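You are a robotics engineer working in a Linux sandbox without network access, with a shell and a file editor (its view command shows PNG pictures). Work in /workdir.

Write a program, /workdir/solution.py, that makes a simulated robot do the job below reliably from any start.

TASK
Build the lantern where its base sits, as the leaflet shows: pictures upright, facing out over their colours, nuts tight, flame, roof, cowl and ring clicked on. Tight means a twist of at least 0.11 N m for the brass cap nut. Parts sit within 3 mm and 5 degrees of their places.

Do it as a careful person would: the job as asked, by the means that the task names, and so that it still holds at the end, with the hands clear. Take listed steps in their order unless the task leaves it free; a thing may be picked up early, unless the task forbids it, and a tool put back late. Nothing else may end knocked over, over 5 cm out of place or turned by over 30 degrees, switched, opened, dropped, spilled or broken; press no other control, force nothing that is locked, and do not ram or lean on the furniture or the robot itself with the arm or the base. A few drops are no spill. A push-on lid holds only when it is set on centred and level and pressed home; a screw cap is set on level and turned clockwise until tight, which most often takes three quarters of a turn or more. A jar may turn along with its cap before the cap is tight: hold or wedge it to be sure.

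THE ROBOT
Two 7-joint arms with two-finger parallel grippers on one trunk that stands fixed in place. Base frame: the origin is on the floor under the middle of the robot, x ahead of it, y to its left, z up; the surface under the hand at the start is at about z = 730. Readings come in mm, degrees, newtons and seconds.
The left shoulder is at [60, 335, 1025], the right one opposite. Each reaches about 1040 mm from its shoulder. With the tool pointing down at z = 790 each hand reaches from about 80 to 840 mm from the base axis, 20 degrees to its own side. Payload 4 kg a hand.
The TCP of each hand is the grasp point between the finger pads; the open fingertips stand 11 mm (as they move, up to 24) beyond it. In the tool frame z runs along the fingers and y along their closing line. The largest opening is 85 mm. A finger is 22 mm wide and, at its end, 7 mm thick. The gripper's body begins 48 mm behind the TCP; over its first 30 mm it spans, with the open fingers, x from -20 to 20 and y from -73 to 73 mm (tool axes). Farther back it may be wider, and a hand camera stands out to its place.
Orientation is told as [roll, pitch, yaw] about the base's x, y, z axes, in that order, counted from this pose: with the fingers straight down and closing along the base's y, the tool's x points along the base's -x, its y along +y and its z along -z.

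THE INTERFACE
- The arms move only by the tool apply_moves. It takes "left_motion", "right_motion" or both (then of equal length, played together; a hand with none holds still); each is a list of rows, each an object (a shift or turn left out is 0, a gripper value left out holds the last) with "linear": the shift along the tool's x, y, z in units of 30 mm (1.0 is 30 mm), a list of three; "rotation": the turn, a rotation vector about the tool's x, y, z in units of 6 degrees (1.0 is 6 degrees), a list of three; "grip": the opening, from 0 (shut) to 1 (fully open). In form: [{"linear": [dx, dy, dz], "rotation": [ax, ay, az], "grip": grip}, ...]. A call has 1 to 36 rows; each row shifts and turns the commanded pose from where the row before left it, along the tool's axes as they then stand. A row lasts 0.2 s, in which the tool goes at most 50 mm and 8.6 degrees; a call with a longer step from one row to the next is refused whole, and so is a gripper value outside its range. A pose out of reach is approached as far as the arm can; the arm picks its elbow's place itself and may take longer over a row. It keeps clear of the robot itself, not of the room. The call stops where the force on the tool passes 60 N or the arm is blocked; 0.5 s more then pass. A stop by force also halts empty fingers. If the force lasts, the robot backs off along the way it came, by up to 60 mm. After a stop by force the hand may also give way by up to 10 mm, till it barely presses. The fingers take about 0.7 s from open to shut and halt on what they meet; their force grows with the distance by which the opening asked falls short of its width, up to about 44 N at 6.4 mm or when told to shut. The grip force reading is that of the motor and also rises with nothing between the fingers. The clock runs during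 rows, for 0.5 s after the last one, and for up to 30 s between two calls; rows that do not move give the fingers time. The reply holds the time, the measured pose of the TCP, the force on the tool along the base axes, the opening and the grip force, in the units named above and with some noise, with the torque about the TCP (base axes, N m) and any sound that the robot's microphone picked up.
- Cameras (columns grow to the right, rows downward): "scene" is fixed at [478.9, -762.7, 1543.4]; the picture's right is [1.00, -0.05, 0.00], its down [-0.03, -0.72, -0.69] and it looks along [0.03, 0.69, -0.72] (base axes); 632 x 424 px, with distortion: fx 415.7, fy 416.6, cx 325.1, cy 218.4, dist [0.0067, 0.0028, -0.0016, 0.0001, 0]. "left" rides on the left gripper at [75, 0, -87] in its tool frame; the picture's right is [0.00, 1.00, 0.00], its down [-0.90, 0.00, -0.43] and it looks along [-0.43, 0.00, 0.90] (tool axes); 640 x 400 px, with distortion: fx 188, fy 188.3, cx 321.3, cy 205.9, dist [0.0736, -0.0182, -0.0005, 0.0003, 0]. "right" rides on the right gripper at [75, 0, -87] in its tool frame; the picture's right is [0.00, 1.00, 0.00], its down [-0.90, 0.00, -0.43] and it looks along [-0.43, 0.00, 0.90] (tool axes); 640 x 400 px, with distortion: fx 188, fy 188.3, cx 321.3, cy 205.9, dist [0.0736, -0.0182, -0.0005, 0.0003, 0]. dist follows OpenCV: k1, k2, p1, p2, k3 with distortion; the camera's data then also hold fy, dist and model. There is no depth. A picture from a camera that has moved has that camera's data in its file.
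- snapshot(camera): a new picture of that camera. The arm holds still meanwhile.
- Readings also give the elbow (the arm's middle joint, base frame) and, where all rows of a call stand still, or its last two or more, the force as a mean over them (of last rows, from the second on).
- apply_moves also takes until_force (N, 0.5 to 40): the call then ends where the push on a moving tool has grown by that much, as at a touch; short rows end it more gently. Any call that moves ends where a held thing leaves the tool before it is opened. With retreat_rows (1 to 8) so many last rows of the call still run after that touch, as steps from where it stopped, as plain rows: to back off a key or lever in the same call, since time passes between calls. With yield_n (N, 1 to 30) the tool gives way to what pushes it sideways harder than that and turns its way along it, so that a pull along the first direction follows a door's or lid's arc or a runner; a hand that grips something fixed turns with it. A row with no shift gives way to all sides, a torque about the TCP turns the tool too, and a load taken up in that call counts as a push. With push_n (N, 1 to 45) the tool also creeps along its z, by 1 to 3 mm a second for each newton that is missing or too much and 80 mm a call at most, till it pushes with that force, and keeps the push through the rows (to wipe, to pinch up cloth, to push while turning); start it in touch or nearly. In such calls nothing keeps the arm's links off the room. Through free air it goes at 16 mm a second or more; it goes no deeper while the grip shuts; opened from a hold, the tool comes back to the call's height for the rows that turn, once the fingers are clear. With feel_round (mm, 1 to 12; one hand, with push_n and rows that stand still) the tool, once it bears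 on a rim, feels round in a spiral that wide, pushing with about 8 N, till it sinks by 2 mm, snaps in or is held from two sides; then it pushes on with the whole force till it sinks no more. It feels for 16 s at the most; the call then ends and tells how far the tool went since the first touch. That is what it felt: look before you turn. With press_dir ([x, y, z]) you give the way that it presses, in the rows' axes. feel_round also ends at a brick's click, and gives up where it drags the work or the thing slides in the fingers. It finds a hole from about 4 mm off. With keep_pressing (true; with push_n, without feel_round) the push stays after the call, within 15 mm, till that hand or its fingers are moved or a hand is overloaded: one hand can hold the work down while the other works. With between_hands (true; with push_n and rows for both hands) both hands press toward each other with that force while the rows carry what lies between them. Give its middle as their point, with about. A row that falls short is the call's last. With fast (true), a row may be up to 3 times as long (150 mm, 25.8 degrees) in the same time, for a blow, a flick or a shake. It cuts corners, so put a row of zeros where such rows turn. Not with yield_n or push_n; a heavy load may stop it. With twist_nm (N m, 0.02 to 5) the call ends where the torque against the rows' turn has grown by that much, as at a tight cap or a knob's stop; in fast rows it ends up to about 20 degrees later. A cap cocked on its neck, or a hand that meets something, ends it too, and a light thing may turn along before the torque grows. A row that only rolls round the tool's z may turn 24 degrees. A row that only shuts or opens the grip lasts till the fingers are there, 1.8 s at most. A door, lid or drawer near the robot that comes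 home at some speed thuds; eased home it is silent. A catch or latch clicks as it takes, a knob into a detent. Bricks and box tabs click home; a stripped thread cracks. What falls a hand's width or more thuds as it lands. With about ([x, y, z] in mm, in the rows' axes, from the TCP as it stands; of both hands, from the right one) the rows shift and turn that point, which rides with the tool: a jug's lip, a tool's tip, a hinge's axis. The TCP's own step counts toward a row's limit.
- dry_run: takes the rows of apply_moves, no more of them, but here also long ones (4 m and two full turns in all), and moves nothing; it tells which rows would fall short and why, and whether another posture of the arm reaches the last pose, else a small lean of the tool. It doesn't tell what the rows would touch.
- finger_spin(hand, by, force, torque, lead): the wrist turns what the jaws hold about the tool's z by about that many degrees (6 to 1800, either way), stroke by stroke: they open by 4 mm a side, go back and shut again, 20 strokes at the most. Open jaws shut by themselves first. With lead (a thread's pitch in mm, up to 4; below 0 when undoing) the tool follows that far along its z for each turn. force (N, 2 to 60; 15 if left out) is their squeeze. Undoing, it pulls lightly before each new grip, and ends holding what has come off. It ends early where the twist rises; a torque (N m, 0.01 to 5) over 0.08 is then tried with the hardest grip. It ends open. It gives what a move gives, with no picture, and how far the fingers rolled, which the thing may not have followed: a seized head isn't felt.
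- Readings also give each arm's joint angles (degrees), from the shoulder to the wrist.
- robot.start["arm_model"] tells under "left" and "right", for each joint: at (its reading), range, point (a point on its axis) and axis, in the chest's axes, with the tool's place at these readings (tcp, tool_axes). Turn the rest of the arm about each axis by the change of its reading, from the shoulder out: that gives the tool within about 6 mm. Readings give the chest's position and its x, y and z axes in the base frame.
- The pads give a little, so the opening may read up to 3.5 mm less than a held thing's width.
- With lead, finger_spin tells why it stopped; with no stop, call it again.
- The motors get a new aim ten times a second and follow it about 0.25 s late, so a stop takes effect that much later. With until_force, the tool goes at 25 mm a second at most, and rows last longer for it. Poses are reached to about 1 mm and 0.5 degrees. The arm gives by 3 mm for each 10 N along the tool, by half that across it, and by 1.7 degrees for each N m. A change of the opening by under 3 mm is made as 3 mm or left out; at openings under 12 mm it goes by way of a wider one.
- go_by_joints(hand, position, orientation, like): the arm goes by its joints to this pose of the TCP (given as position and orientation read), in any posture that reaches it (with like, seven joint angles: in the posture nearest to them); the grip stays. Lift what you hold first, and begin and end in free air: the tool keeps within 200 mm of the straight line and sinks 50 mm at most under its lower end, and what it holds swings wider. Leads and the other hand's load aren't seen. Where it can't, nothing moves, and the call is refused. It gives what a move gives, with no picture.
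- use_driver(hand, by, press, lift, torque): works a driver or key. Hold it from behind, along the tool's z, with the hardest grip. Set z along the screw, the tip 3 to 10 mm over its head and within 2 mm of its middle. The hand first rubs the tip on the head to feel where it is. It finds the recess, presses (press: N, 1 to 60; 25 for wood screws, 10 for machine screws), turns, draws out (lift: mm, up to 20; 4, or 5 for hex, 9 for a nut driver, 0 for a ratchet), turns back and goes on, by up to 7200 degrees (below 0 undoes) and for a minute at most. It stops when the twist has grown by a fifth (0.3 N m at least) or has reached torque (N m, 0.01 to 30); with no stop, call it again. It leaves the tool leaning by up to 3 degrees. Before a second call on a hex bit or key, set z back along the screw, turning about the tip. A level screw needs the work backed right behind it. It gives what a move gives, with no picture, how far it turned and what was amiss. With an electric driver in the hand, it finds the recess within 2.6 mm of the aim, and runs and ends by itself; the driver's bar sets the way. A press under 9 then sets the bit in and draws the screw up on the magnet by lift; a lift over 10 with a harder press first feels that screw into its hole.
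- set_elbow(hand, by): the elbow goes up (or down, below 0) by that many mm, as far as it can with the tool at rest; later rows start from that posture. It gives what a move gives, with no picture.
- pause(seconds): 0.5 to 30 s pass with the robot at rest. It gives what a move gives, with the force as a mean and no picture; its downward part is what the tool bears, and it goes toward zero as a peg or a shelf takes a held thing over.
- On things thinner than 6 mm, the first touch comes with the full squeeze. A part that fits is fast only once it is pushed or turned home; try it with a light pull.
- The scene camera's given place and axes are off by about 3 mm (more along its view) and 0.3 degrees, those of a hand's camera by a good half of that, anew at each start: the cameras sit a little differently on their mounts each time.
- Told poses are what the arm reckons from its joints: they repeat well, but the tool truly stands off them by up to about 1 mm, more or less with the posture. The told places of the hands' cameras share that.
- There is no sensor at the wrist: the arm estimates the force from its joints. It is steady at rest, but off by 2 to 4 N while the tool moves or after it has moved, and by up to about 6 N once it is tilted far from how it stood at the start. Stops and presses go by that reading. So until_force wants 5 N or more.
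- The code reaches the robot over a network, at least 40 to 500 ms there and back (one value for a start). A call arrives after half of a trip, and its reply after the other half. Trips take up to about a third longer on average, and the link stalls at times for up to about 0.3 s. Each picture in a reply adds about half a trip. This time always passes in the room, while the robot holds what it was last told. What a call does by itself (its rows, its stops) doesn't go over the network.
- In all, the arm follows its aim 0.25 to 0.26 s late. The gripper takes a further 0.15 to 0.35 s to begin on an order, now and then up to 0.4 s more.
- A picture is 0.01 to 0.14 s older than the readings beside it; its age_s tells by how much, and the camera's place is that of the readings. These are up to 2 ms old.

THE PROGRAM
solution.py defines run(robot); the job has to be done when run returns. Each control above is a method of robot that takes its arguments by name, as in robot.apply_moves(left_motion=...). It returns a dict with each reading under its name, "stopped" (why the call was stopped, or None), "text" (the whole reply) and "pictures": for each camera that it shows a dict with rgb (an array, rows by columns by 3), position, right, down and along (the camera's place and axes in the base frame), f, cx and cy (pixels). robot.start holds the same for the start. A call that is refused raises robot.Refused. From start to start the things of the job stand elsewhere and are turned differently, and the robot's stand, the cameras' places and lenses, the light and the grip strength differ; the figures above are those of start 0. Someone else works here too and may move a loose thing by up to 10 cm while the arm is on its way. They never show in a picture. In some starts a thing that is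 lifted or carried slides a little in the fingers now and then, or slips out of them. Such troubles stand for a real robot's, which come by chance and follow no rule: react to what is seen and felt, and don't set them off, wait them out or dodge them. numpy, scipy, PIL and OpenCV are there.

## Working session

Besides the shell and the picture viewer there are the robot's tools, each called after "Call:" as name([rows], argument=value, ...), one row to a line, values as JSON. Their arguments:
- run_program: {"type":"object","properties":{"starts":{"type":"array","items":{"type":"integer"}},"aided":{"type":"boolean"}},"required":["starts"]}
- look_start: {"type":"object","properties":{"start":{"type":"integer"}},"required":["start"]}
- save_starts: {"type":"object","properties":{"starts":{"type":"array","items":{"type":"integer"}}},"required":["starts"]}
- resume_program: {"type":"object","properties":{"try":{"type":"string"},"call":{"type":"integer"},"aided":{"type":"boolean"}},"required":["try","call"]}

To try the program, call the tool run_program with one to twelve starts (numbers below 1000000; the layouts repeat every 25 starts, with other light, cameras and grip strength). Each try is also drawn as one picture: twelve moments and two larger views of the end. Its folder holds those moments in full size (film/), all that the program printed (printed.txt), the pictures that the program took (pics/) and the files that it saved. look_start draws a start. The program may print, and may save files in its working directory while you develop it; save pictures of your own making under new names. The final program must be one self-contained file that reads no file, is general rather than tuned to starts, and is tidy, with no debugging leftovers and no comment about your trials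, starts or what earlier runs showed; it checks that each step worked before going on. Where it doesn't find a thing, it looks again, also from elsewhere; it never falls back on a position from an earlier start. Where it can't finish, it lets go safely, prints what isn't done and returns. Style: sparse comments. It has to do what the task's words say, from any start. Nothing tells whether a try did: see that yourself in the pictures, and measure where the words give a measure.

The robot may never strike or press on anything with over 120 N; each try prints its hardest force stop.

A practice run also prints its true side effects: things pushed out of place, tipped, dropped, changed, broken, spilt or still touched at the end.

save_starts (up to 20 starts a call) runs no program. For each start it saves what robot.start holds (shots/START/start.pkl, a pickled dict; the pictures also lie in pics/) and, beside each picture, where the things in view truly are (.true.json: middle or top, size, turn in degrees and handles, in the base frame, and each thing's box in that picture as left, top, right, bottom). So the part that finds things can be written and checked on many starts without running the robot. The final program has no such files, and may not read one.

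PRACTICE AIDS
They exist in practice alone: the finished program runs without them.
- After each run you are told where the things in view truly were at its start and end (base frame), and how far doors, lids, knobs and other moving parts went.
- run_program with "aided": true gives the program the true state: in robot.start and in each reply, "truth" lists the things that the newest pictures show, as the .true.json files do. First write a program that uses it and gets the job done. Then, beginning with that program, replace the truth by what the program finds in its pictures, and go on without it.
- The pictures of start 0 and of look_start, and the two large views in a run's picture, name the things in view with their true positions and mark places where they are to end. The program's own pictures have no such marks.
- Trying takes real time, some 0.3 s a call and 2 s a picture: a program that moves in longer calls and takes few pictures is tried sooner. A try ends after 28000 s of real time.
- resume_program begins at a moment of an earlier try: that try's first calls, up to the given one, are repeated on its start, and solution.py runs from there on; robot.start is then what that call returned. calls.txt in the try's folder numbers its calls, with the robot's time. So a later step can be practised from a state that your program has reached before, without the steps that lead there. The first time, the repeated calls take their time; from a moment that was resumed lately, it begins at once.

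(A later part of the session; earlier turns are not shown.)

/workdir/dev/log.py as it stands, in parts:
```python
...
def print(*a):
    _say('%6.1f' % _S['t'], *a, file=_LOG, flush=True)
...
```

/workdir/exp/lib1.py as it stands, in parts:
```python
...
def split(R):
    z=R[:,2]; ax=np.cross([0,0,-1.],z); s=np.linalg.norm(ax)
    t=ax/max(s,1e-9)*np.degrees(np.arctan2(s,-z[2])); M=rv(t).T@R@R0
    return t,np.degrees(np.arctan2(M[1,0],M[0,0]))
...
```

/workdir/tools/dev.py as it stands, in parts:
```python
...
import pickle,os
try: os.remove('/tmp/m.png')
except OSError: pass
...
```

Call:
run_program(starts=[900,901,904,907,909,910,912,915,917,919,922,924])

```text
start 900: the program ran to its end; ended at 2569 s after 1089 calls; force stops 0; side effects: none; picture: runs/030_start900/film.png
truly, at the start (base frame, mm): candle cup middle [473.0, -390.0, 750.0], turned 27.0 degrees; candle body middle [605.0, -315.0, 759.0], turned 180.0 degrees; battery middle [612.0, -425.0, 743.0], turned 1.0 degrees; grooved post middle [760.0, 310.0, 802.0], turned -90.0 degrees; grooved post middle [760.0, 250.0, 802.0], turned -90.0 degrees; grooved post middle [760.0, 190.0, 802.0], turned -90.0 degrees; grooved post middle [760.0, 130.0, 802.0], turned -90.0 degrees; leaf panel middle [665.0, 280.0, 797.0], turned -90.0 degrees; sun panel middle [560.0, 165.0, 797.0], turned -90.0 degrees; wave panel middle [560.0, 280.0, 797.0], turned -90.0 degrees; flower panel middle [665.0, 165.0, 797.0], turned -90.0 degrees; top frame middle [715.0, -310.0, 755.0], turned -90.0 degrees; flame top middle [500.0, -310.0, 758.0], turned 18.0 degrees; brass cap nut middle [821.0, 60.0, 740.0], turned -74.0 degrees; brass cap nut middle [515.0, 256.0, 749.0], turned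 -169.0 degrees; brass cap nut middle [473.0, 157.0, 749.0], turned 22.0 degrees
truly, at the end (base frame, mm): grooved post middle [606.0, 31.0, 814.0], turned -90.0 degrees; grooved post middle [606.0, -79.0, 814.0], turned 180.0 degrees; grooved post middle [716.0, 30.0, 814.0], turned -90.0 degrees; leaf panel middle [606.0, -24.0, 817.0], turned -90.0 degrees; sun panel middle [660.0, -79.0, 817.0], turned 0.0 degrees; flower panel middle [661.0, 31.0, 817.0], turned 180.0 degrees; top frame middle [661.0, -24.0, 881.0], turned -90.0 degrees; brass cap nut middle [606.0, 31.0, 895.0], turned 157.0 degrees; brass cap nut middle [606.0, -79.0, 895.0], turned -28.0 degrees; brass cap nut middle [716.0, -79.0, 895.0], turned 97.0 degrees; brass cap nut middle [716.0, 31.0, 895.0], turned 110.0 degrees; lantern roof middle [661.0, -24.0, 913.0], turned -169.0 degrees; chimney cowl middle [661.0, -24.0, 953.0], turned -152.0 degrees; carrying ring middle [661.0, -24.0, 986.0], turned 90.0 degrees; box of coloured card middle [495.0, -830.0, 769.0], turned 180.0 degrees; stapler arm middle [248.0, -850.0, 798.0], turned to -0.0 degrees (shut 0.0, open 9.0)
truly, parts that move: stapler arm turns from 0 (shut) to 9 (open) degrees: -0 at the start, -0 to -0 on the way, -0 at the end
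The lantern is built.

start 901: the program ran to its end; ended at 2620 s after 1065 calls; force stops 0; side effects: none; picture: runs/030_start901/film.png
truly, at the start (base frame, mm): candle cup middle [582.0, -347.0, 750.0], turned -84.0 degrees; candle body middle [732.0, -551.0, 750.0], turned 51.0 degrees; battery middle [536.0, -528.0, 743.0], turned 3.0 degrees; grooved post middle [760.0, 210.0, 802.0], turned -90.0 degrees; grooved post middle [760.0, 150.0, 802.0], turned -90.0 degrees; grooved post middle [760.0, 90.0, 802.0], turned -90.0 degrees; grooved post middle [760.0, 30.0, 802.0], turned -90.0 degrees; leaf panel middle [665.0, 180.0, 797.0], turned -90.0 degrees; sun panel middle [560.0, 65.0, 797.0], turned -90.0 degrees; wave panel middle [560.0, 180.0, 797.0], turned -90.0 degrees; flower panel middle [665.0, 65.0, 797.0], turned -90.0 degrees; top frame middle [715.0, -410.0, 755.0], turned -90.0 degrees; flame top middle [487.0, -393.0, 758.0], turned -98.0 degrees; brass cap nut middle [529.0, 153.0, 749.0], turned 117.0 degrees; brass cap nut middle [762.0, -159.0, 749.0], turned 170.0 degrees; brass cap nut middle [479.0, -150.0, 749.0], turned -6.0 degrees
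truly, at the end (base frame, mm): grooved post middle [605.0, -70.0, 814.0], turned -180.0 degrees; grooved post middle [606.0, -180.0, 814.0], turned -90.0 degrees; grooved post middle [715.0, -70.0, 814.0], turned -90.0 degrees; leaf panel middle [606.0, -125.0, 817.0], turned -89.0 degrees; sun panel middle [662.0, -180.0, 817.0], turned 0.0 degrees; flower panel middle [660.0, -69.0, 817.0], turned 180.0 degrees; top frame middle [662.0, -125.0, 881.0], turned -90.0 degrees; brass cap nut middle [606.0, -180.0, 895.0], turned -178.0 degrees; brass cap nut middle [716.0, -180.0, 895.0], turned -84.0 degrees; brass cap nut middle [605.0, -70.0, 895.0], turned 91.0 degrees; brass cap nut middle [715.0, -70.0, 895.0], turned 74.0 degrees; lantern roof middle [662.0, -125.0, 913.0], turned -168.0 degrees; chimney cowl middle [662.0, -125.0, 953.0], turned -172.0 degrees; carrying ring middle [662.0, -125.0, 986.0], turned 90.0 degrees
The lantern is built.

start 904: the program ran to its end; ended at 2637 s after 1104 calls; force stops 0; side effects: none; picture: runs/030_start904/film.png
truly, at the start (base frame, mm): candle cup middle [473.0, -157.0, 750.0], turned -41.0 degrees; candle body middle [605.0, -295.0, 759.0], turned 150.0 degrees; battery middle [532.0, -384.0, 743.0], turned 1.0 degrees; grooved post middle [760.0, 360.0, 802.0], turned -90.0 degrees; grooved post middle [760.0, 300.0, 802.0], turned -90.0 degrees; grooved post middle [760.0, 240.0, 802.0], turned -90.0 degrees; grooved post middle [760.0, 180.0, 802.0], turned -90.0 degrees; leaf panel middle [665.0, 330.0, 797.0], turned -90.0 degrees; sun panel middle [560.0, 215.0, 797.0], turned -90.0 degrees; wave panel middle [560.0, 330.0, 797.0], turned -90.0 degrees; flower panel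 middle [665.0, 215.0, 797.0], turned -90.0 degrees; top frame middle [715.0, -260.0, 755.0], turned -90.0 degrees; flame top middle [459.0, 50.0, 758.0], turned -117.0 degrees; brass cap nut middle [439.0, 250.0, 740.0], turned 82.0 degrees; brass cap nut middle [695.0, 150.0, 749.0], turned -33.0 degrees; brass cap nut middle [448.0, -7.0, 740.0], turned -151.0 degrees
truly, at the end (base frame, mm): grooved post middle [605.0, 79.0, 814.0], turned -90.0 degrees; grooved post middle [606.0, -31.0, 814.0], turned 179.0 degrees; grooved post middle [715.0, 79.0, 814.0], turned -90.0 degrees; flower panel middle [661.0, 79.0, 817.0], turned 180.0 degrees; top frame middle [660.0, 24.0, 881.0], turned -90.0 degrees; brass cap nut middle [605.0, 79.0, 895.0], turned 144.0 degrees; brass cap nut middle [715.0, 79.0, 895.0], turned 86.0 degrees; brass cap nut middle [606.0, -31.0, 895.0], turned -110.0 degrees; brass cap nut middle [716.0, -31.0, 895.0], turned 112.0 degrees; lantern roof middle [660.0, 24.0, 913.0], turned -170.0 degrees; chimney cowl middle [660.0, 24.0, 953.0], turned 175.0 degrees; carrying ring middle [660.0, 24.0, 986.0], turned -90.0 degrees; box of coloured card middle [495.0, -780.0, 769.0], turned 180.0 degrees; stapler arm middle [248.0, -800.0, 798.0], turned to -0.0 degrees (shut 0.0, open 9.0); stapler middle [250.0, -800.0, 773.0], turned -172.0 degrees
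truly, parts that move: stapler arm turns from 0 (shut) to 9 (open) degrees: -0 at the start, -0 to -0 on the way, -0 at the end
Trouble: the wave panel is not seen in its seat.
The lantern is built.

start 907: the program ran to its end; ended at 2536 s after 1016 calls; force stops 0; side effects: none; picture: runs/030_start907/film.png
truly, at the start (base frame, mm): candle cup middle [562.0, -296.0, 750.0], turned -87.0 degrees; candle body middle [665.0, -474.0, 750.0], turned 22.0 degrees; battery middle [648.0, -532.0, 755.0], turned -110.0 degrees; grooved post middle [760.0, 260.0, 802.0], turned -90.0 degrees; grooved post middle [760.0, 200.0, 802.0], turned -90.0 degrees; grooved post middle [760.0, 140.0, 802.0], turned -90.0 degrees; grooved post middle [760.0, 80.0, 802.0], turned -90.0 degrees; leaf panel middle [665.0, 230.0, 797.0], turned -90.0 degrees; sun panel middle [560.0, 115.0, 797.0], turned -90.0 degrees; wave panel middle [560.0, 230.0, 797.0], turned -90.0 degrees; flower panel middle [665.0, 115.0, 797.0], turned -90.0 degrees; top frame middle [715.0, -360.0, 755.0], turned -90.0 degrees; flame top middle [483.0, -222.0, 758.0], turned 38.0 degrees; brass cap nut middle [499.0, -99.0, 749.0], turned 106.0 degrees; brass cap nut middle [633.0, 85.0, 749.0], turned 27.0 degrees; brass cap nut middle [442.0, 175.0, 740.0], turned 91.0 degrees
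truly, at the end (base frame, mm): grooved post middle [604.0, -20.0, 814.0], turned -90.0 degrees; grooved post middle [605.0, -130.0, 814.0], turned -180.0 degrees; grooved post middle [715.0, -19.0, 814.0], turned -89.0 degrees; leaf panel middle [604.0, -75.0, 817.0], turned -89.0 degrees; sun panel middle [659.0, -130.0, 817.0], turned 0.0 degrees; flower panel middle [659.0, -19.0, 817.0], turned -180.0 degrees; top frame middle [660.0, -74.0, 881.0], turned -90.0 degrees; brass cap nut middle [715.0, -129.0, 895.0], turned -123.0 degrees; brass cap nut middle [714.0, -19.0, 895.0], turned 104.0 degrees; brass cap nut middle [604.0, -20.0, 895.0], turned 151.0 degrees; brass cap nut middle [605.0, -130.0, 895.0], turned 28.0 degrees; lantern roof middle [660.0, -74.0, 913.0], turned -168.0 degrees; chimney cowl middle [660.0, -74.0, 953.0], turned -170.0 degrees; carrying ring middle [660.0, -74.0, 986.0], turned 90.0 degrees; box of coloured card middle [495.0, -880.0, 769.0], turned 180.0 degrees
Trouble: the left hand has no clear way.
The lantern is built.

start 909: the program ran to its end; ended at 2696 s after 1136 calls; force stops 0; side effects: none; picture: runs/030_start909/film.png
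truly, at the start (base frame, mm): candle cup middle [786.0, 44.0, 750.0], turned 140.0 degrees; candle body middle [599.0, -407.0, 750.0], turned -49.0 degrees; battery middle [663.0, -386.0, 755.0], turned 168.0 degrees; grooved post middle [760.0, 360.0, 802.0], turned -90.0 degrees; grooved post middle [760.0, 300.0, 802.0], turned -90.0 degrees; grooved post middle [760.0, 240.0, 802.0], turned -90.0 degrees; grooved post middle [760.0, 180.0, 802.0], turned -90.0 degrees; leaf panel middle [665.0, 330.0, 797.0], turned -90.0 degrees; sun panel middle [560.0, 215.0, 797.0], turned -90.0 degrees; wave panel middle [560.0, 330.0, 797.0], turned -90.0 degrees; flower panel middle [665.0, 215.0, 797.0], turned -90.0 degrees; top frame middle [715.0, -260.0, 755.0], turned -90.0 degrees; flame top middle [471.0, 28.0, 758.0], turned 61.0 degrees; brass cap nut middle [518.0, 377.0, 749.0], turned 91.0 degrees; brass cap nut middle [439.0, 231.0, 740.0], turned -72.0 degrees; brass cap nut middle [660.0, -75.0, 749.0], turned 99.0 degrees
truly, at the end (base frame, mm): grooved post middle [605.0, 80.0, 814.0], turned -90.0 degrees; grooved post middle [606.0, -31.0, 814.0], turned 180.0 degrees; grooved post middle [716.0, 79.0, 814.0], turned -179.0 degrees; flower panel middle [661.0, 80.0, 817.0], turned 180.0 degrees; top frame middle [660.0, 25.0, 881.0], turned -90.0 degrees; brass cap nut middle [606.0, -31.0, 895.0], turned 36.0 degrees; brass cap nut middle [606.0, 79.0, 895.0], turned -29.0 degrees; brass cap nut middle [716.0, 79.0, 895.0], turned 101.0 degrees; brass cap nut middle [716.0, -31.0, 895.0], turned -54.0 degrees; lantern roof middle [660.0, 25.0, 913.0], turned -170.0 degrees; chimney cowl middle [660.0, 25.0, 953.0], turned 62.0 degrees;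 carrying ring middle [660.0, 25.0, 986.0], turned -91.0 degrees; box of coloured card middle [495.0, -780.0, 769.0], turned 180.0 degrees; stapler arm middle [248.0, -800.0, 798.0], turned to -0.0 degrees (shut 0.0, open 9.0); stapler middle [250.0, -800.0, 773.0], turned -172.0 degrees
truly, parts that move: stapler arm turns from 0 (shut) to 9 (open) degrees: -0 at the start, -0 to -0 on the way, -0 at the end
Trouble: the post slipped out.
Trouble: the wave panel slipped out.
The lantern is built.

start 910: the program ran to its end; ended at 2786 s after 1141 calls; force stops 0; side effects: none; picture: runs/030_start910/film.png
truly, at the start (base frame, mm): candle cup middle [529.0, -228.0, 750.0], turned 3.0 degrees; candle body middle [606.0, -356.0, 759.0], turned -155.0 degrees; battery middle [585.0, -487.0, 755.0], turned 155.0 degrees; grooved post middle [760.0, 310.0, 802.0], turned -90.0 degrees; grooved post middle [760.0, 250.0, 802.0], turned -90.0 degrees; grooved post middle [760.0, 190.0, 802.0], turned -90.0 degrees; grooved post middle [760.0, 130.0, 802.0], turned -90.0 degrees; leaf panel middle [665.0, 280.0, 797.0], turned -90.0 degrees; sun panel middle [560.0, 165.0, 797.0], turned -90.0 degrees; wave panel middle [560.0, 280.0, 797.0], turned -90.0 degrees; flower panel middle [665.0, 165.0, 797.0], turned -90.0 degrees; top frame middle [715.0, -310.0, 755.0], turned -90.0 degrees; flame top middle [469.0, -263.0, 758.0], turned -11.0 degrees; brass cap nut middle [500.0, -25.0, 749.0], turned 86.0 degrees; brass cap nut middle [837.0, 118.0, 740.0], turned 178.0 degrees; brass cap nut middle [445.0, 132.0, 740.0], turned 161.0 degrees
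truly, at the end (base frame, mm): grooved post middle [605.0, 31.0, 814.0], turned -90.0 degrees; grooved post middle [606.0, -79.0, 814.0], turned 179.0 degrees; grooved post middle [716.0, 30.0, 814.0], turned -89.0 degrees; leaf panel middle [606.0, -23.0, 817.0], turned -90.0 degrees; sun panel middle [661.0, -79.0, 817.0], turned 0.0 degrees; flower panel middle [661.0, 31.0, 817.0], turned 179.0 degrees; top frame middle [661.0, -24.0, 881.0], turned -90.0 degrees; brass cap nut middle [606.0, 31.0, 895.0], turned -175.0 degrees; brass cap nut middle [715.0, -80.0, 895.0], turned -174.0 degrees; brass cap nut middle [605.0, -79.0, 895.0], turned -12.0 degrees; brass cap nut middle [716.0, 30.0, 895.0], turned 7.0 degrees; lantern roof middle [661.0, -24.0, 913.0], turned -168.0 degrees; chimney cowl middle [661.0, -24.0, 953.0], turned -9.0 degrees; carrying ring middle [661.0, -24.0, 986.0], turned -90.0 degrees; box of coloured card middle [495.0, -830.0, 769.0], turned 180.0 degrees; stapler arm middle [248.0, -850.0, 798.0], turned to -0.0 degrees (shut 0.0, open 9.0)
truly, parts that move: stapler arm turns from 0 (shut) to 9 (open) degrees: -0 at the start, -0 to -0 on the way, -0 at the end
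The lantern is built.

start 912: the program ran to its end; ended at 2904 s after 1250 calls; force stops 0; side effects: none; picture: runs/030_start912/film.png
truly, at the start (base frame, mm): candle cup middle [465.0, -190.0, 750.0], turned -55.0 degrees; candle body middle [596.0, -464.0, 750.0], turned -152.0 degrees; battery middle [563.0, -431.0, 743.0], turned -1.0 degrees; grooved post middle [760.0, 310.0, 802.0], turned -90.0 degrees; grooved post middle [760.0, 250.0, 802.0], turned -90.0 degrees; grooved post middle [760.0, 190.0, 802.0], turned -90.0 degrees; grooved post middle [760.0, 130.0, 802.0], turned -90.0 degrees; leaf panel middle [665.0, 280.0, 797.0], turned -90.0 degrees; sun panel middle [560.0, 165.0, 797.0], turned -90.0 degrees; wave panel middle [560.0, 280.0, 797.0], turned -90.0 degrees; flower panel middle [665.0, 165.0, 797.0], turned -90.0 degrees; top frame middle [715.0, -310.0, 755.0], turned -90.0 degrees; flame top middle [535.0, -254.0, 758.0], turned 94.0 degrees; brass cap nut middle [756.0, 75.0, 749.0], turned 176.0 degrees; brass cap nut middle [444.0, -314.0, 740.0], turned -58.0 degrees; brass cap nut middle [520.0, -115.0, 749.0], turned -28.0 degrees
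truly, at the end (base frame, mm): grooved post middle [605.0, 30.0, 814.0], turned -90.0 degrees; grooved post middle [605.0, -80.0, 814.0], turned 179.0 degrees; grooved post middle [714.0, 30.0, 814.0], turned -90.0 degrees; sun panel middle [659.0, -79.0, 817.0], turned 0.0 degrees; flower panel middle [660.0, 30.0, 817.0], turned -180.0 degrees; top frame middle [660.0, -24.0, 881.0], turned -90.0 degrees; brass cap nut middle [715.0, -80.0, 895.0], turned -49.0 degrees; brass cap nut middle [605.0, 30.0, 895.0], turned -137.0 degrees; brass cap nut middle [715.0, 30.0, 895.0], turned 100.0 degrees; brass cap nut middle [605.0, -80.0, 895.0], turned -117.0 degrees; lantern roof middle [660.0, -24.0, 913.0], turned -170.0 degrees; chimney cowl middle [660.0, -24.0, 953.0], turned -33.0 degrees; carrying ring middle [660.0, -24.0, 986.0], turned 90.0 degrees; box of coloured card middle [495.0, -830.0, 769.0], turned -180.0 degrees; stapler arm middle [249.0, -850.0, 798.0], turned to -0.0 degrees (shut 0.0, open 9.0)
truly, parts that move: stapler arm turns from 0 (shut) to 9 (open) degrees: -0 at the start, -0 to -0 on the way, -0 at the end
Trouble: the battery slipped out.
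The lantern is built.

start 915: the program ran to its end; ended at 904 s after 463 calls; force stops 0; side effects: none; picture: runs/030_start915/film.png
truly, at the start (base frame, mm): candle cup middle [479.0, -229.0, 750.0], turned -76.0 degrees; candle body middle [508.0, -461.0, 750.0], turned -114.0 degrees; battery middle [515.0, -344.0, 764.0], turned -55.0 degrees; grooved post middle [760.0, 310.0, 802.0], turned -90.0 degrees; grooved post middle [760.0, 250.0, 802.0], turned -90.0 degrees; grooved post middle [760.0, 190.0, 802.0], turned -90.0 degrees; grooved post middle [760.0, 130.0, 802.0], turned -90.0 degrees; leaf panel middle [665.0, 280.0, 797.0], turned -90.0 degrees; sun panel middle [560.0, 165.0, 797.0], turned -90.0 degrees; wave panel middle [560.0, 280.0, 797.0], turned -90.0 degrees; flower panel middle [665.0, 165.0, 797.0], turned -90.0 degrees; top frame middle [715.0, -310.0, 755.0], turned -90.0 degrees; flame top middle [482.0, -153.0, 758.0], turned 36.0 degrees; brass cap nut middle [524.0, 306.0, 749.0], turned -86.0 degrees; brass cap nut middle [641.0, -180.0, 749.0], turned 166.0 degrees; brass cap nut middle [522.0, 256.0, 749.0], turned -158.0 degrees
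truly, at the end (base frame, mm): grooved post middle [760.0, 310.0, 802.0], turned -90.0 degrees; grooved post middle [706.0, 240.0, 749.0], turned 165.0 degrees; grooved post middle [715.0, 29.0, 814.0], turned -90.0 degrees; grooved post middle [715.0, -80.0, 814.0], turned -90.0 degrees; leaf panel middle [662.0, 280.0, 797.0], turned -90.0 degrees; wave panel middle [560.0, 280.0, 797.0], turned -90.0 degrees; flower panel middle [662.0, 165.0, 797.0], turned -90.0 degrees; top frame middle [715.0, -310.0, 755.0], turned -90.0 degrees; brass cap nut middle [641.0, -180.0, 749.0], turned 166.0 degrees; brass cap nut middle [522.0, 256.0, 749.0], turned -158.0 degrees; brass cap nut middle [477.0, -12.0, 749.0], turned 66.0 degrees; lantern roof middle [740.0, -175.0, 773.0], turned 180.0 degrees; chimney cowl middle [565.0, -160.0, 753.0], turned 180.0 degrees; carrying ring middle [630.0, -128.0, 748.0], turned 170.0 degrees; box of coloured card middle [495.0, -830.0, 769.0], turned 180.0 degrees; stapler arm middle [248.0, -850.0, 798.0], turned to -0.0 degrees (shut 0.0, open 9.0)
truly, parts that move: stapler arm turns from 0 (shut) to 9 (open) degrees: -0 at the start, -0 to -0 on the way, -0 at the end
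Trouble: the left hand has no clear way.
Trouble: the post slipped out.
Trouble: the post cannot be reached.
Trouble: the post cannot be reached.
Trouble: the post cannot be reached.
Trouble: the post cannot be reached.
Trouble: the post cannot be reached.
Trouble: the post cannot be reached.
Stopped: the post offers no grip.
Not done: post, post, flower panel, wave panel, sun panel, leaf panel, top frame, cap nut, cap nut, cap nut, cap nut, roof, cowl, ring.

start 917: the program ran to its end; ended at 2542 s after 994 calls; force stops 0; side effects: none; picture: runs/030_start917/film.png
truly, at the start (base frame, mm): candle cup middle [468.0, -63.0, 750.0], turned -3.0 degrees; candle body middle [630.0, -446.0, 750.0], turned 83.0 degrees; battery middle [565.0, -453.0, 755.0], turned 10.0 degrees; grooved post middle [760.0, 310.0, 802.0], turned -90.0 degrees; grooved post middle [760.0, 250.0, 802.0], turned -90.0 degrees; grooved post middle [760.0, 190.0, 802.0], turned -90.0 degrees; grooved post middle [760.0, 130.0, 802.0], turned -90.0 degrees; leaf panel middle [665.0, 280.0, 797.0], turned -90.0 degrees; sun panel middle [560.0, 165.0, 797.0], turned -90.0 degrees; wave panel middle [560.0, 280.0, 797.0], turned -90.0 degrees; flower panel middle [665.0, 165.0, 797.0], turned -90.0 degrees; top frame middle [715.0, -310.0, 755.0], turned -90.0 degrees; flame top middle [573.0, -244.0, 758.0], turned 49.0 degrees; brass cap nut middle [571.0, -126.0, 749.0], turned 101.0 degrees; brass cap nut middle [446.0, 187.0, 740.0], turned 89.0 degrees; brass cap nut middle [648.0, 82.0, 749.0], turned -134.0 degrees
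truly, at the end (base frame, mm): grooved post middle [605.0, 30.0, 814.0], turned -90.0 degrees; grooved post middle [606.0, -80.0, 814.0], turned 180.0 degrees; grooved post middle [716.0, 30.0, 814.0], turned -90.0 degrees; grooved post middle [716.0, -80.0, 814.0], turned -90.0 degrees; sun panel middle [661.0, -80.0, 817.0], turned 0.0 degrees; flower panel middle [661.0, 30.0, 817.0], turned 180.0 degrees; top frame middle [661.0, -25.0, 881.0], turned -90.0 degrees; brass cap nut middle [605.0, 30.0, 895.0], turned -177.0 degrees; brass cap nut middle [606.0, -80.0, 895.0], turned -90.0 degrees; brass cap nut middle [716.0, -79.0, 895.0], turned -14.0 degrees; brass cap nut middle [715.0, 31.0, 895.0], turned 79.0 degrees; lantern roof middle [661.0, -25.0, 913.0], turned -170.0 degrees; chimney cowl middle [661.0, -25.0, 953.0], turned -59.0 degrees; carrying ring middle [661.0, -25.0, 986.0], turned 90.0 degrees; box of coloured card middle [495.0, -830.0, 769.0], turned 180.0 degrees; stapler arm middle [248.0, -850.0, 798.0], turned to -0.0 degrees (shut 0.0, open 9.0)
truly, parts that move: stapler arm turns from 0 (shut) to 9 (open) degrees: -0 at the start, -0 to -0 on the way, -0 at the end
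The lantern is built.

start 919: the program ran to its end; ended at 2534 s after 1025 calls; force stops 0; side effects: none; picture: runs/030_start919/film.png
truly, at the start (base frame, mm): candle cup middle [574.0, -55.0, 750.0], turned -135.0 degrees; candle body middle [604.0, -268.0, 759.0], turned 93.0 degrees; battery middle [650.0, -403.0, 755.0], turned 146.0 degrees; grooved post middle [760.0, 410.0, 802.0], turned -90.0 degrees; grooved post middle [760.0, 350.0, 802.0], turned -90.0 degrees; grooved post middle [760.0, 290.0, 802.0], turned -90.0 degrees; grooved post middle [760.0, 230.0, 802.0], turned -90.0 degrees; leaf panel middle [665.0, 380.0, 797.0], turned -90.0 degrees; sun panel middle [560.0, 265.0, 797.0], turned -90.0 degrees; wave panel middle [560.0, 380.0, 797.0], turned -90.0 degrees; flower panel middle [665.0, 265.0, 797.0], turned -90.0 degrees; top frame middle [715.0, -210.0, 755.0], turned -90.0 degrees; flame top middle [480.0, -264.0, 758.0], turned -6.0 degrees; brass cap nut middle [504.0, 363.0, 749.0], turned 54.0 degrees; brass cap nut middle [610.0, 193.0, 749.0], turned -143.0 degrees; brass cap nut middle [485.0, -102.0, 749.0], turned -32.0 degrees
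truly, at the end (base frame, mm): grooved post middle [606.0, 129.0, 814.0], turned -89.0 degrees; grooved post middle [606.0, 20.0, 814.0], turned -90.0 degrees; grooved post middle [716.0, 129.0, 814.0], turned -90.0 degrees; leaf panel middle [607.0, 75.0, 817.0], turned -90.0 degrees; flower panel middle [661.0, 129.0, 817.0], turned 180.0 degrees; top frame middle [662.0, 74.0, 881.0], turned -90.0 degrees; brass cap nut middle [606.0, 130.0, 895.0], turned 127.0 degrees; brass cap nut middle [606.0, 20.0, 895.0], turned -79.0 degrees; brass cap nut middle [716.0, 129.0, 895.0], turned 92.0 degrees; brass cap nut middle [716.0, 19.0, 895.0], turned 75.0 degrees; lantern roof middle [662.0, 74.0, 913.0], turned -168.0 degrees; chimney cowl middle [662.0, 74.0, 953.0], turned 120.0 degrees; carrying ring middle [662.0, 74.0, 986.0], turned 90.0 degrees; box of coloured card middle [495.0, -730.0, 769.0], turned 180.0 degrees; stapler arm middle [248.0, -750.0, 798.0], turned to -0.0 degrees (shut 0.0, open 9.0); stapler middle [250.0, -750.0, 773.0], turned -172.0 degrees
truly, parts that move: stapler arm turns from 0 (shut) to 9 (open) degrees: -0 at the start, -0 to -0 on the way, -0 at the end
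The lantern is built.

start 922: the program ran to its end; ended at 2720 s after 1632 calls; force stops 0; side effects: none; picture: runs/030_start922/film.png
truly, at the start (base frame, mm): candle cup middle [604.0, -104.0, 750.0], turned 75.0 degrees; candle body middle [582.0, -235.0, 759.0], turned 164.0 degrees; battery middle [565.0, -339.0, 755.0], turned 89.0 degrees; grooved post middle [760.0, 410.0, 802.0], turned -90.0 degrees; grooved post middle [760.0, 350.0, 802.0], turned -90.0 degrees; grooved post middle [760.0, 290.0, 802.0], turned -90.0 degrees; grooved post middle [760.0, 230.0, 802.0], turned -90.0 degrees; leaf panel middle [665.0, 380.0, 797.0], turned -90.0 degrees; sun panel middle [560.0, 265.0, 797.0], turned -90.0 degrees; wave panel middle [560.0, 380.0, 797.0], turned -90.0 degrees; flower panel middle [665.0, 265.0, 797.0], turned -90.0 degrees; top frame middle [715.0, -210.0, 755.0], turned -90.0 degrees; flame top middle [510.0, -143.0, 758.0], turned -71.0 degrees; brass cap nut middle [503.0, -28.0, 749.0], turned 27.0 degrees; brass cap nut middle [447.0, -61.0, 743.0], turned 39.0 degrees; brass cap nut middle [780.0, 66.0, 749.0], turned -110.0 degrees
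truly, at the end (base frame, mm): candle cup middle [661.0, 75.0, 762.0], turned 78.0 degrees; grooved post middle [606.0, 130.0, 814.0], turned -90.0 degrees; grooved post middle [606.0, 19.0, 814.0], turned -90.0 degrees; grooved post middle [715.0, 130.0, 814.0], turned -90.0 degrees; grooved post middle [716.0, 20.0, 814.0], turned -89.0 degrees; leaf panel middle [606.0, 74.0, 817.0], turned -90.0 degrees; sun panel middle [661.0, 19.0, 817.0], turned 0.0 degrees; wave panel middle [715.0, 76.0, 817.0], turned 91.0 degrees; flower panel middle [660.0, 129.0, 817.0], turned -180.0 degrees; top frame middle [661.0, 75.0, 881.0], turned -89.0 degrees; flame top middle [662.0, 74.0, 819.0], turned -106.0 degrees; brass cap nut middle [447.0, -61.0, 743.0], turned 38.0 degrees; brass cap nut middle [716.0, 20.0, 895.0], turned 6.0 degrees; brass cap nut middle [482.0, -277.0, 749.0], turned -174.0 degrees; lantern roof middle [740.0, -75.0, 773.0], turned 180.0 degrees; chimney cowl middle [483.0, 159.0, 753.0], turned -173.0 degrees
Trouble: the fingers missed the candle cup.
Trouble: the cap nut slipped out.
Trouble: the cap nut cannot be made out.
Trouble: the cap nut cannot be made out.
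Stopped: the cap nut is nowhere in sight.
Not done: cap nut, cap nut, cap nut, roof, cowl, ring.

start 924: the program ran to its end; ended at 2567 s after 1092 calls; force stops 0; side effects: none; picture: runs/030_start924/film.png
truly, at the start (base frame, mm): candle cup middle [486.0, -392.0, 750.0], turned 102.0 degrees; candle body middle [671.0, -434.0, 750.0], turned 152.0 degrees; battery middle [533.0, -330.0, 764.0], turned -46.0 degrees; grooved post middle [760.0, 310.0, 802.0], turned -90.0 degrees; grooved post middle [760.0, 250.0, 802.0], turned -90.0 degrees; grooved post middle [760.0, 190.0, 802.0], turned -90.0 degrees; grooved post middle [760.0, 130.0, 802.0], turned -90.0 degrees; leaf panel middle [665.0, 280.0, 797.0], turned -90.0 degrees; sun panel middle [560.0, 165.0, 797.0], turned -90.0 degrees; wave panel middle [560.0, 280.0, 797.0], turned -90.0 degrees; flower panel middle [665.0, 165.0, 797.0], turned -90.0 degrees; top frame middle [715.0, -310.0, 755.0], turned -90.0 degrees; flame top middle [527.0, -96.0, 758.0], turned -165.0 degrees; brass cap nut middle [494.0, 204.0, 749.0], turned 167.0 degrees; brass cap nut middle [762.0, -46.0, 749.0], turned -143.0 degrees; brass cap nut middle [562.0, -48.0, 749.0], turned 99.0 degrees
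truly, at the end (base frame, mm): grooved post middle [605.0, 31.0, 814.0], turned -90.0 degrees; grooved post middle [605.0, -79.0, 814.0], turned 178.0 degrees; grooved post middle [716.0, 30.0, 814.0], turned -90.0 degrees; leaf panel middle [606.0, -24.0, 817.0], turned -89.0 degrees; sun panel middle [661.0, -79.0, 817.0], turned 0.0 degrees; flower panel middle [661.0, 30.0, 817.0], turned 180.0 degrees; top frame middle [661.0, -24.0, 881.0], turned -90.0 degrees; brass cap nut middle [715.0, 30.0, 895.0], turned 173.0 degrees; brass cap nut middle [715.0, -80.0, 895.0], turned -29.0 degrees; brass cap nut middle [605.0, -80.0, 895.0], turned -174.0 degrees; brass cap nut middle [605.0, 30.0, 895.0], turned -33.0 degrees; lantern roof middle [661.0, -24.0, 913.0], turned -169.0 degrees; chimney cowl middle [661.0, -24.0, 953.0], turned -164.0 degrees; carrying ring middle [661.0, -24.0, 986.0], turned -90.0 degrees; box of coloured card middle [495.0, -830.0, 769.0], turned 180.0 degrees; stapler arm middle [248.0, -850.0, 798.0], turned to -0.0 degrees (shut 0.0, open 9.0)
truly, parts that move: stapler arm turns from 0 (shut) to 9 (open) degrees: -0 at the start, -0 to -0 on the way, -0 at the end
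The lantern is built.
```

View /workdir/runs/030_start915/film.png

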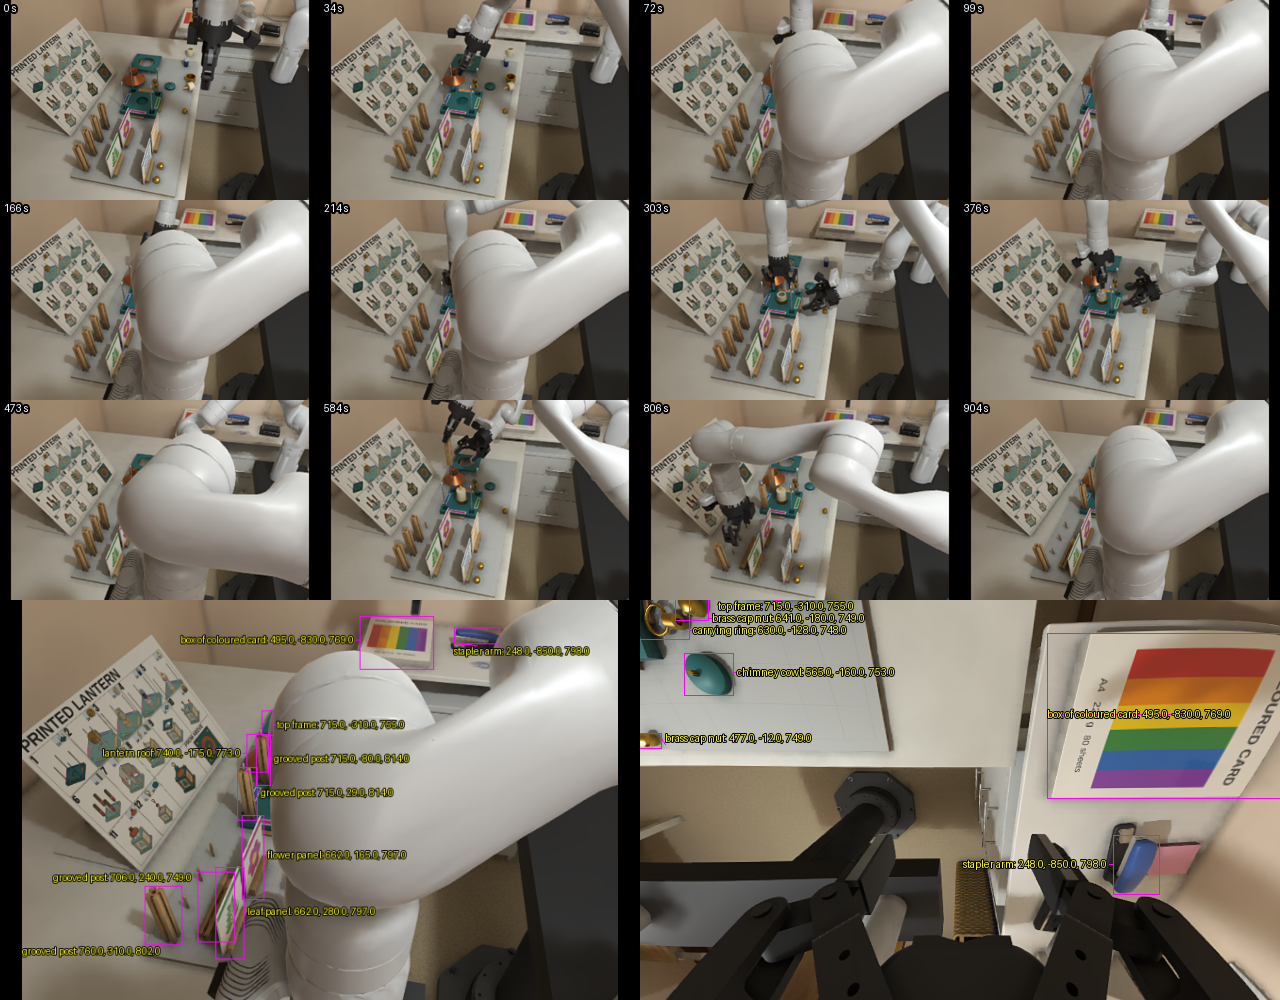

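```bash
cd /workdir && ls runs/030_start915 runs/030_start915/film | head -40; ls runs/030_start915/pics | wc -l; cat tools/replay.py; tail -5 runs/030_start915/calls.txt | cut -c1-300
```

```text
runs/030_start915:
calls.txt
film
film.png
pics
printed.txt
solution.py

runs/030_start915/film:
00_0s.png
01_34s.png
02_72s.png
03_99s.png
04_166s.png
05_214s.png
06_303s.png
07_376s.png
08_473s.png
09_584s.png
10_806s.png
11_904s.png
206
"""Views of a final-build try, rebuilt from its pics folder."""
exec(open('/workdir/tools/dev.py').read())
import json
ON_TOOL=None
def jpic(run,s,n):
    f=glob.glob(f'/workdir/runs/{run:03d}_start{s}/pics/{n:03d}_*t.json')[0]; j=json.load(open(f))
    j['rgb']=cv2.imread(f[:-5]+'.png')[...,::-1]; j['side']=f.split('_')[-1][:-5]
    U,_,W=np.linalg.svd(np.array([j['right'],j['down'],j['along']])); j['right'],j['down'],j['along']=U@W
    return j
def on_tool():
    global ON_TOOL
    if ON_TOOL is None: ON_TOOL=np.mean([rview(23,600,n).on_tool for n in range(3,60)],0); U,_,W=np.linalg.svd(ON_TOOL[:3,:3]); ON_TOOL[:3,:3]=U@W
    return ON_TOOL
class Try:
    def __init__(s,run,start):
        s.run,s.start=run,start; s.arms={k:FakeArm() for k in('left','right')}
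        ns=sorted(int(os.path.basename(f).split('_')[0]) for f in glob.glob(f'/workdir/runs/{run:03d}_start{start}/pics/*t.json')); s.ns=ns=[n for n in ns if n]
        sites=[]; s.survey=[]
        for side,k in ('left',2),('right',11):
            a=s.arms[side]; V=[s.view(n) for n in ns[k:k+9]]; s.survey+=V
            a.mount,site,sup=calibrate(V[:4],shift(660,-25+Y0.get(start%25,0),759)); sites.append(site)
            board=carry(site,plane(BOARD_LOW,BOARD_HIGH,10,BOARD)); a.grey=np.median(np.vstack([sample(v.tint,v.project(board))[v.shows(board)] for v in V[:4]]),0)
        s.site=shift(np.mean(sites,0)[:3,3])@turn(bearing(np.mean(sites,0)[:3,0])*Z)
        for a,own in zip(s.arms.values(),sites): a.bias=s.site[:3,3]-own[:3,3]
        s.scene=Scene(s.site)
    def view(s,n,gap=85):
        j=jpic(s.run,s.start,n); a=s.arms[j['side']]; T=shift(j['position']); T[:3,:3]=np.transpose([j['right'],j['down'],j['along']])
        a.pose=shift(a.bias)@T@inverse(on_tool()); a.gap=gap; v=View(j,a); v.tool=a.pose; v.n=n; return v
    def built(s,k):
        for p in s.scene.parts[:k]: p.pose=raised(p.seat,-THREAD) if p.shape is NUT else p.seat
459 892.0 s dry_run
460 895.9 s apply_moves
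461 896.0 s snapshot
462 898.9 s dry_run
463 903.6 s apply_moves
```

```bash
cd /workdir && cat > tools/lastpics.py <<'E'
import sys,glob,os,cv2,numpy as np
run,s,a,b=sys.argv[1],sys.argv[2],int(sys.argv[3]),int(sys.argv[4])
fs=sorted(glob.glob(f'/workdir/runs/{run}_start{s}/pics/*t.png'),key=lambda f:int(os.path.basename(f).split('_')[0]))
print(len(fs),[os.path.basename(f) for f in fs[a:b or None]])
ims=[]
for f in fs[a:b or None]:
    im=cv2.imread(f); cv2.putText(im,os.path.basename(f),(5,18),0,0.6,(0,255,255),2); ims.append(im)
cols=int(sys.argv[5]) if len(sys.argv)>5 else 2
while len(ims)%cols: ims.append(ims[0]*0)
m=np.vstack([np.hstack(ims[i:i+cols]) for i in range(0,len(ims),cols)])
if m.shape[1]>1920: m=cv2.resize(m,None,fx=1920/m.shape[1],fy=1920/m.shape[1],interpolation=cv2.INTER_AREA)
cv2.imwrite('/tmp/m.png',m)
E
python tools/lastpics.py 030 915 -4 0; cat tools/dev.py | head -40; cat src/b_hand.py
```

```text
102 ['497_left.png', '502_left.png', '505_left.png', '509_left.png']
import sys,glob; sys.path.insert(0,'/workdir/tools')
from cam import pk,tile,show,crop,proj,start,ortho,onz,tri
import pickle,os
try: os.remove('/tmp/m.png')
except OSError: pass
for f in sorted(glob.glob('/workdir/src/*.py')): exec(compile(open(f).read(),f,'exec'))
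np.set_printoptions(precision=2,suppress=True,linewidth=150)
from cal0 import adj
CAL=pickle.load(open('/workdir/tools/cal_start0.pkl','rb'))
def pic0(run,n):
    p=pk(run,n)
    if 'pictures' in p: side,p=list(p['pictures'].items())[0]; p['side']=side
    return adj(p,CAL[p['side']])
def dots(p,P,centre,half,size=450,col=(255,0,0)):
    im,M=crop(p,centre,half,size); im=im.copy()
    if len(P):
        for u,v in proj(p,P)@M[:,:2].T+M[:,2]:
            if abs(u)<5000 and abs(v)<5000: cv2.circle(im,(int(u*16),int(v*16)),14,col,-1,cv2.LINE_AA,4)
    return im[::-1,::-1].copy()
def vis(p,shape,pose):
    eye=local(pose,p['position']); P,T=shape.contour(eye); k=~shape.hides(eye,P,-0.15)
    return carry(pose,P[k]),T[k]@pose[:3,:3].T
def rpy(pos,o):
    T=shift(pos); T[:3,:3]=Rotation.from_euler('xyz',o,degrees=True).as_matrix(); return T@DOWN
class FakeArm:
    def __init__(s): s.bias=np.zeros(3); s.mount=np.eye(4)
Y0={1:-100,23:-100,7:-50,8:-50,2:50,4:50,5:50,9:50,19:100,22:100}
SURV=[1,2,4,5,6,8,9,10,12,19,22,23]
def mkview(p,arms):
    if p['side']=='scene': v=View(p)
    else:
        a=arms[p['side']]; a.pose=shift(p['tool'][0]+a.bias); a.pose[:3,:3]=p['tool'][1]; a.gap=p['gap']; v=View(p,a)
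    v.truth=p.get('truth'); return v
def survey(s):
    arms={'left':FakeArm(),'right':FakeArm()}; V={}
    for f in sorted(glob.glob(f'/workdir/runs/01[02]_start{s}/*.pkl')): V[f.split('/')[-1][:-4]]=mkview(pickle.load(open(f,'rb')),arms)
    return arms,V
def vdots(v,P,centre,half,size=300,col=(255,0,0),im=None):
    u=v.project(np.array(centre,float)); s=size/(2*half*v.scale(centre)); M=np.array([[s,0,size/2-s*u[0]],[0,s,size/2-s*u[1]]])
    im=cv2.warpAffine(np.clip(v.rgb if im is None else im,0,255).astype(np.uint8),M,(size,size),flags=cv2.INTER_CUBIC)


# ---------------------------------------------------------------- the hand

FULL_GAP = 85.0
CAMERA_AT = np.array([75.0, 0.0, -87.0])
DOWN = np.diag([-1.0, 1.0, -1.0, 1.0])
PAD_EDGES = join(line(np.multiply(a, (1, side, 1)), np.multiply(b, (1, side, 1)), step) for side in (-1, 1)
                 for a, b, step in [((-11, 42.6, -20), (-11, 42.6, 5), 3), ((-8, 42.6, 11), (7, 42.6, 11), 3),
                                    ((8.5, 44.5, 10), (8.5, 48, 10), 0.5)])


def fingertip(gap):
    """How far the fingertips stand beyond the TCP at this opening."""
    return np.sqrt(57.15 ** 2 - (gap / 2 - 4.9) ** 2) - 33.0


def link(a, b, half_width, half_thickness):
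    dy, dz = np.subtract(b, a)
    pose = shift(0, *a) @ turn(X * np.degrees(np.arctan2(-dy, dz)))
    return Box((-half_width, -half_thickness, -4), (half_width, half_thickness, np.hypot(dy, dz) + 4.5), pose)


@functools.lru_cache(None)
def finger_shape(gap):
    tip, half = fingertip(gap), gap / 2
    closing = np.radians(41.1) - np.arcsin((half - 4.9) / 57.15)
    knee = np.array([30.6 + 31.7 * np.cos(closing - 0.12), -83.5 + 31.7 * np.sin(closing - 0.12)])
    solids = [Box((-16, -20, -70), (16, 20, -48)), Box((-21, -40, -100), (21, 40, -58))]
    for s in (-1, 1):
        solids += [Box((-11, s * half, tip - 38), (11, s * (half + 7.5), tip)),
                   Box((-7.5, s * (half + 2), tip - 45), (7.5, s * (half + 13.5), tip - 8)),
                   link((s * (half + 8), tip - 45), (s * (half + 25), tip - 51), 13.5, 6.5),
                   link((s * 13, -77), (s * (half + 7.8), tip - 45), 19.5, 6.5),
                   link(knee * (s, 1), (s * (half + 25), tip - 51), 13.5, 6.5),
                   link((s * 30.6, -83.5), knee * (s, 1), 13.5, 7)]
    return Shape(*solids)


WRIST_BOXES = (Drum((-42, -42, -160), (42, 42, -98)),
               Drum((-46, -46, -350), (46, 46, -160)),
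               Box((-60, -18, -125), (-36, 18, -84)),
               Box((40, -47, -192), (86, 47, -133)),
               Box((35, -12, -122), (70, 12, -100)),
               Box((-18, -18, -30), (18, 18, 1), shift(CAMERA_AT) @ turn(-25.5 * Y)))


@functools.lru_cache(None)
def hand_shape(gap):
    return Shape(*finger_shape(gap).solids, *WRIST_BOXES)
```

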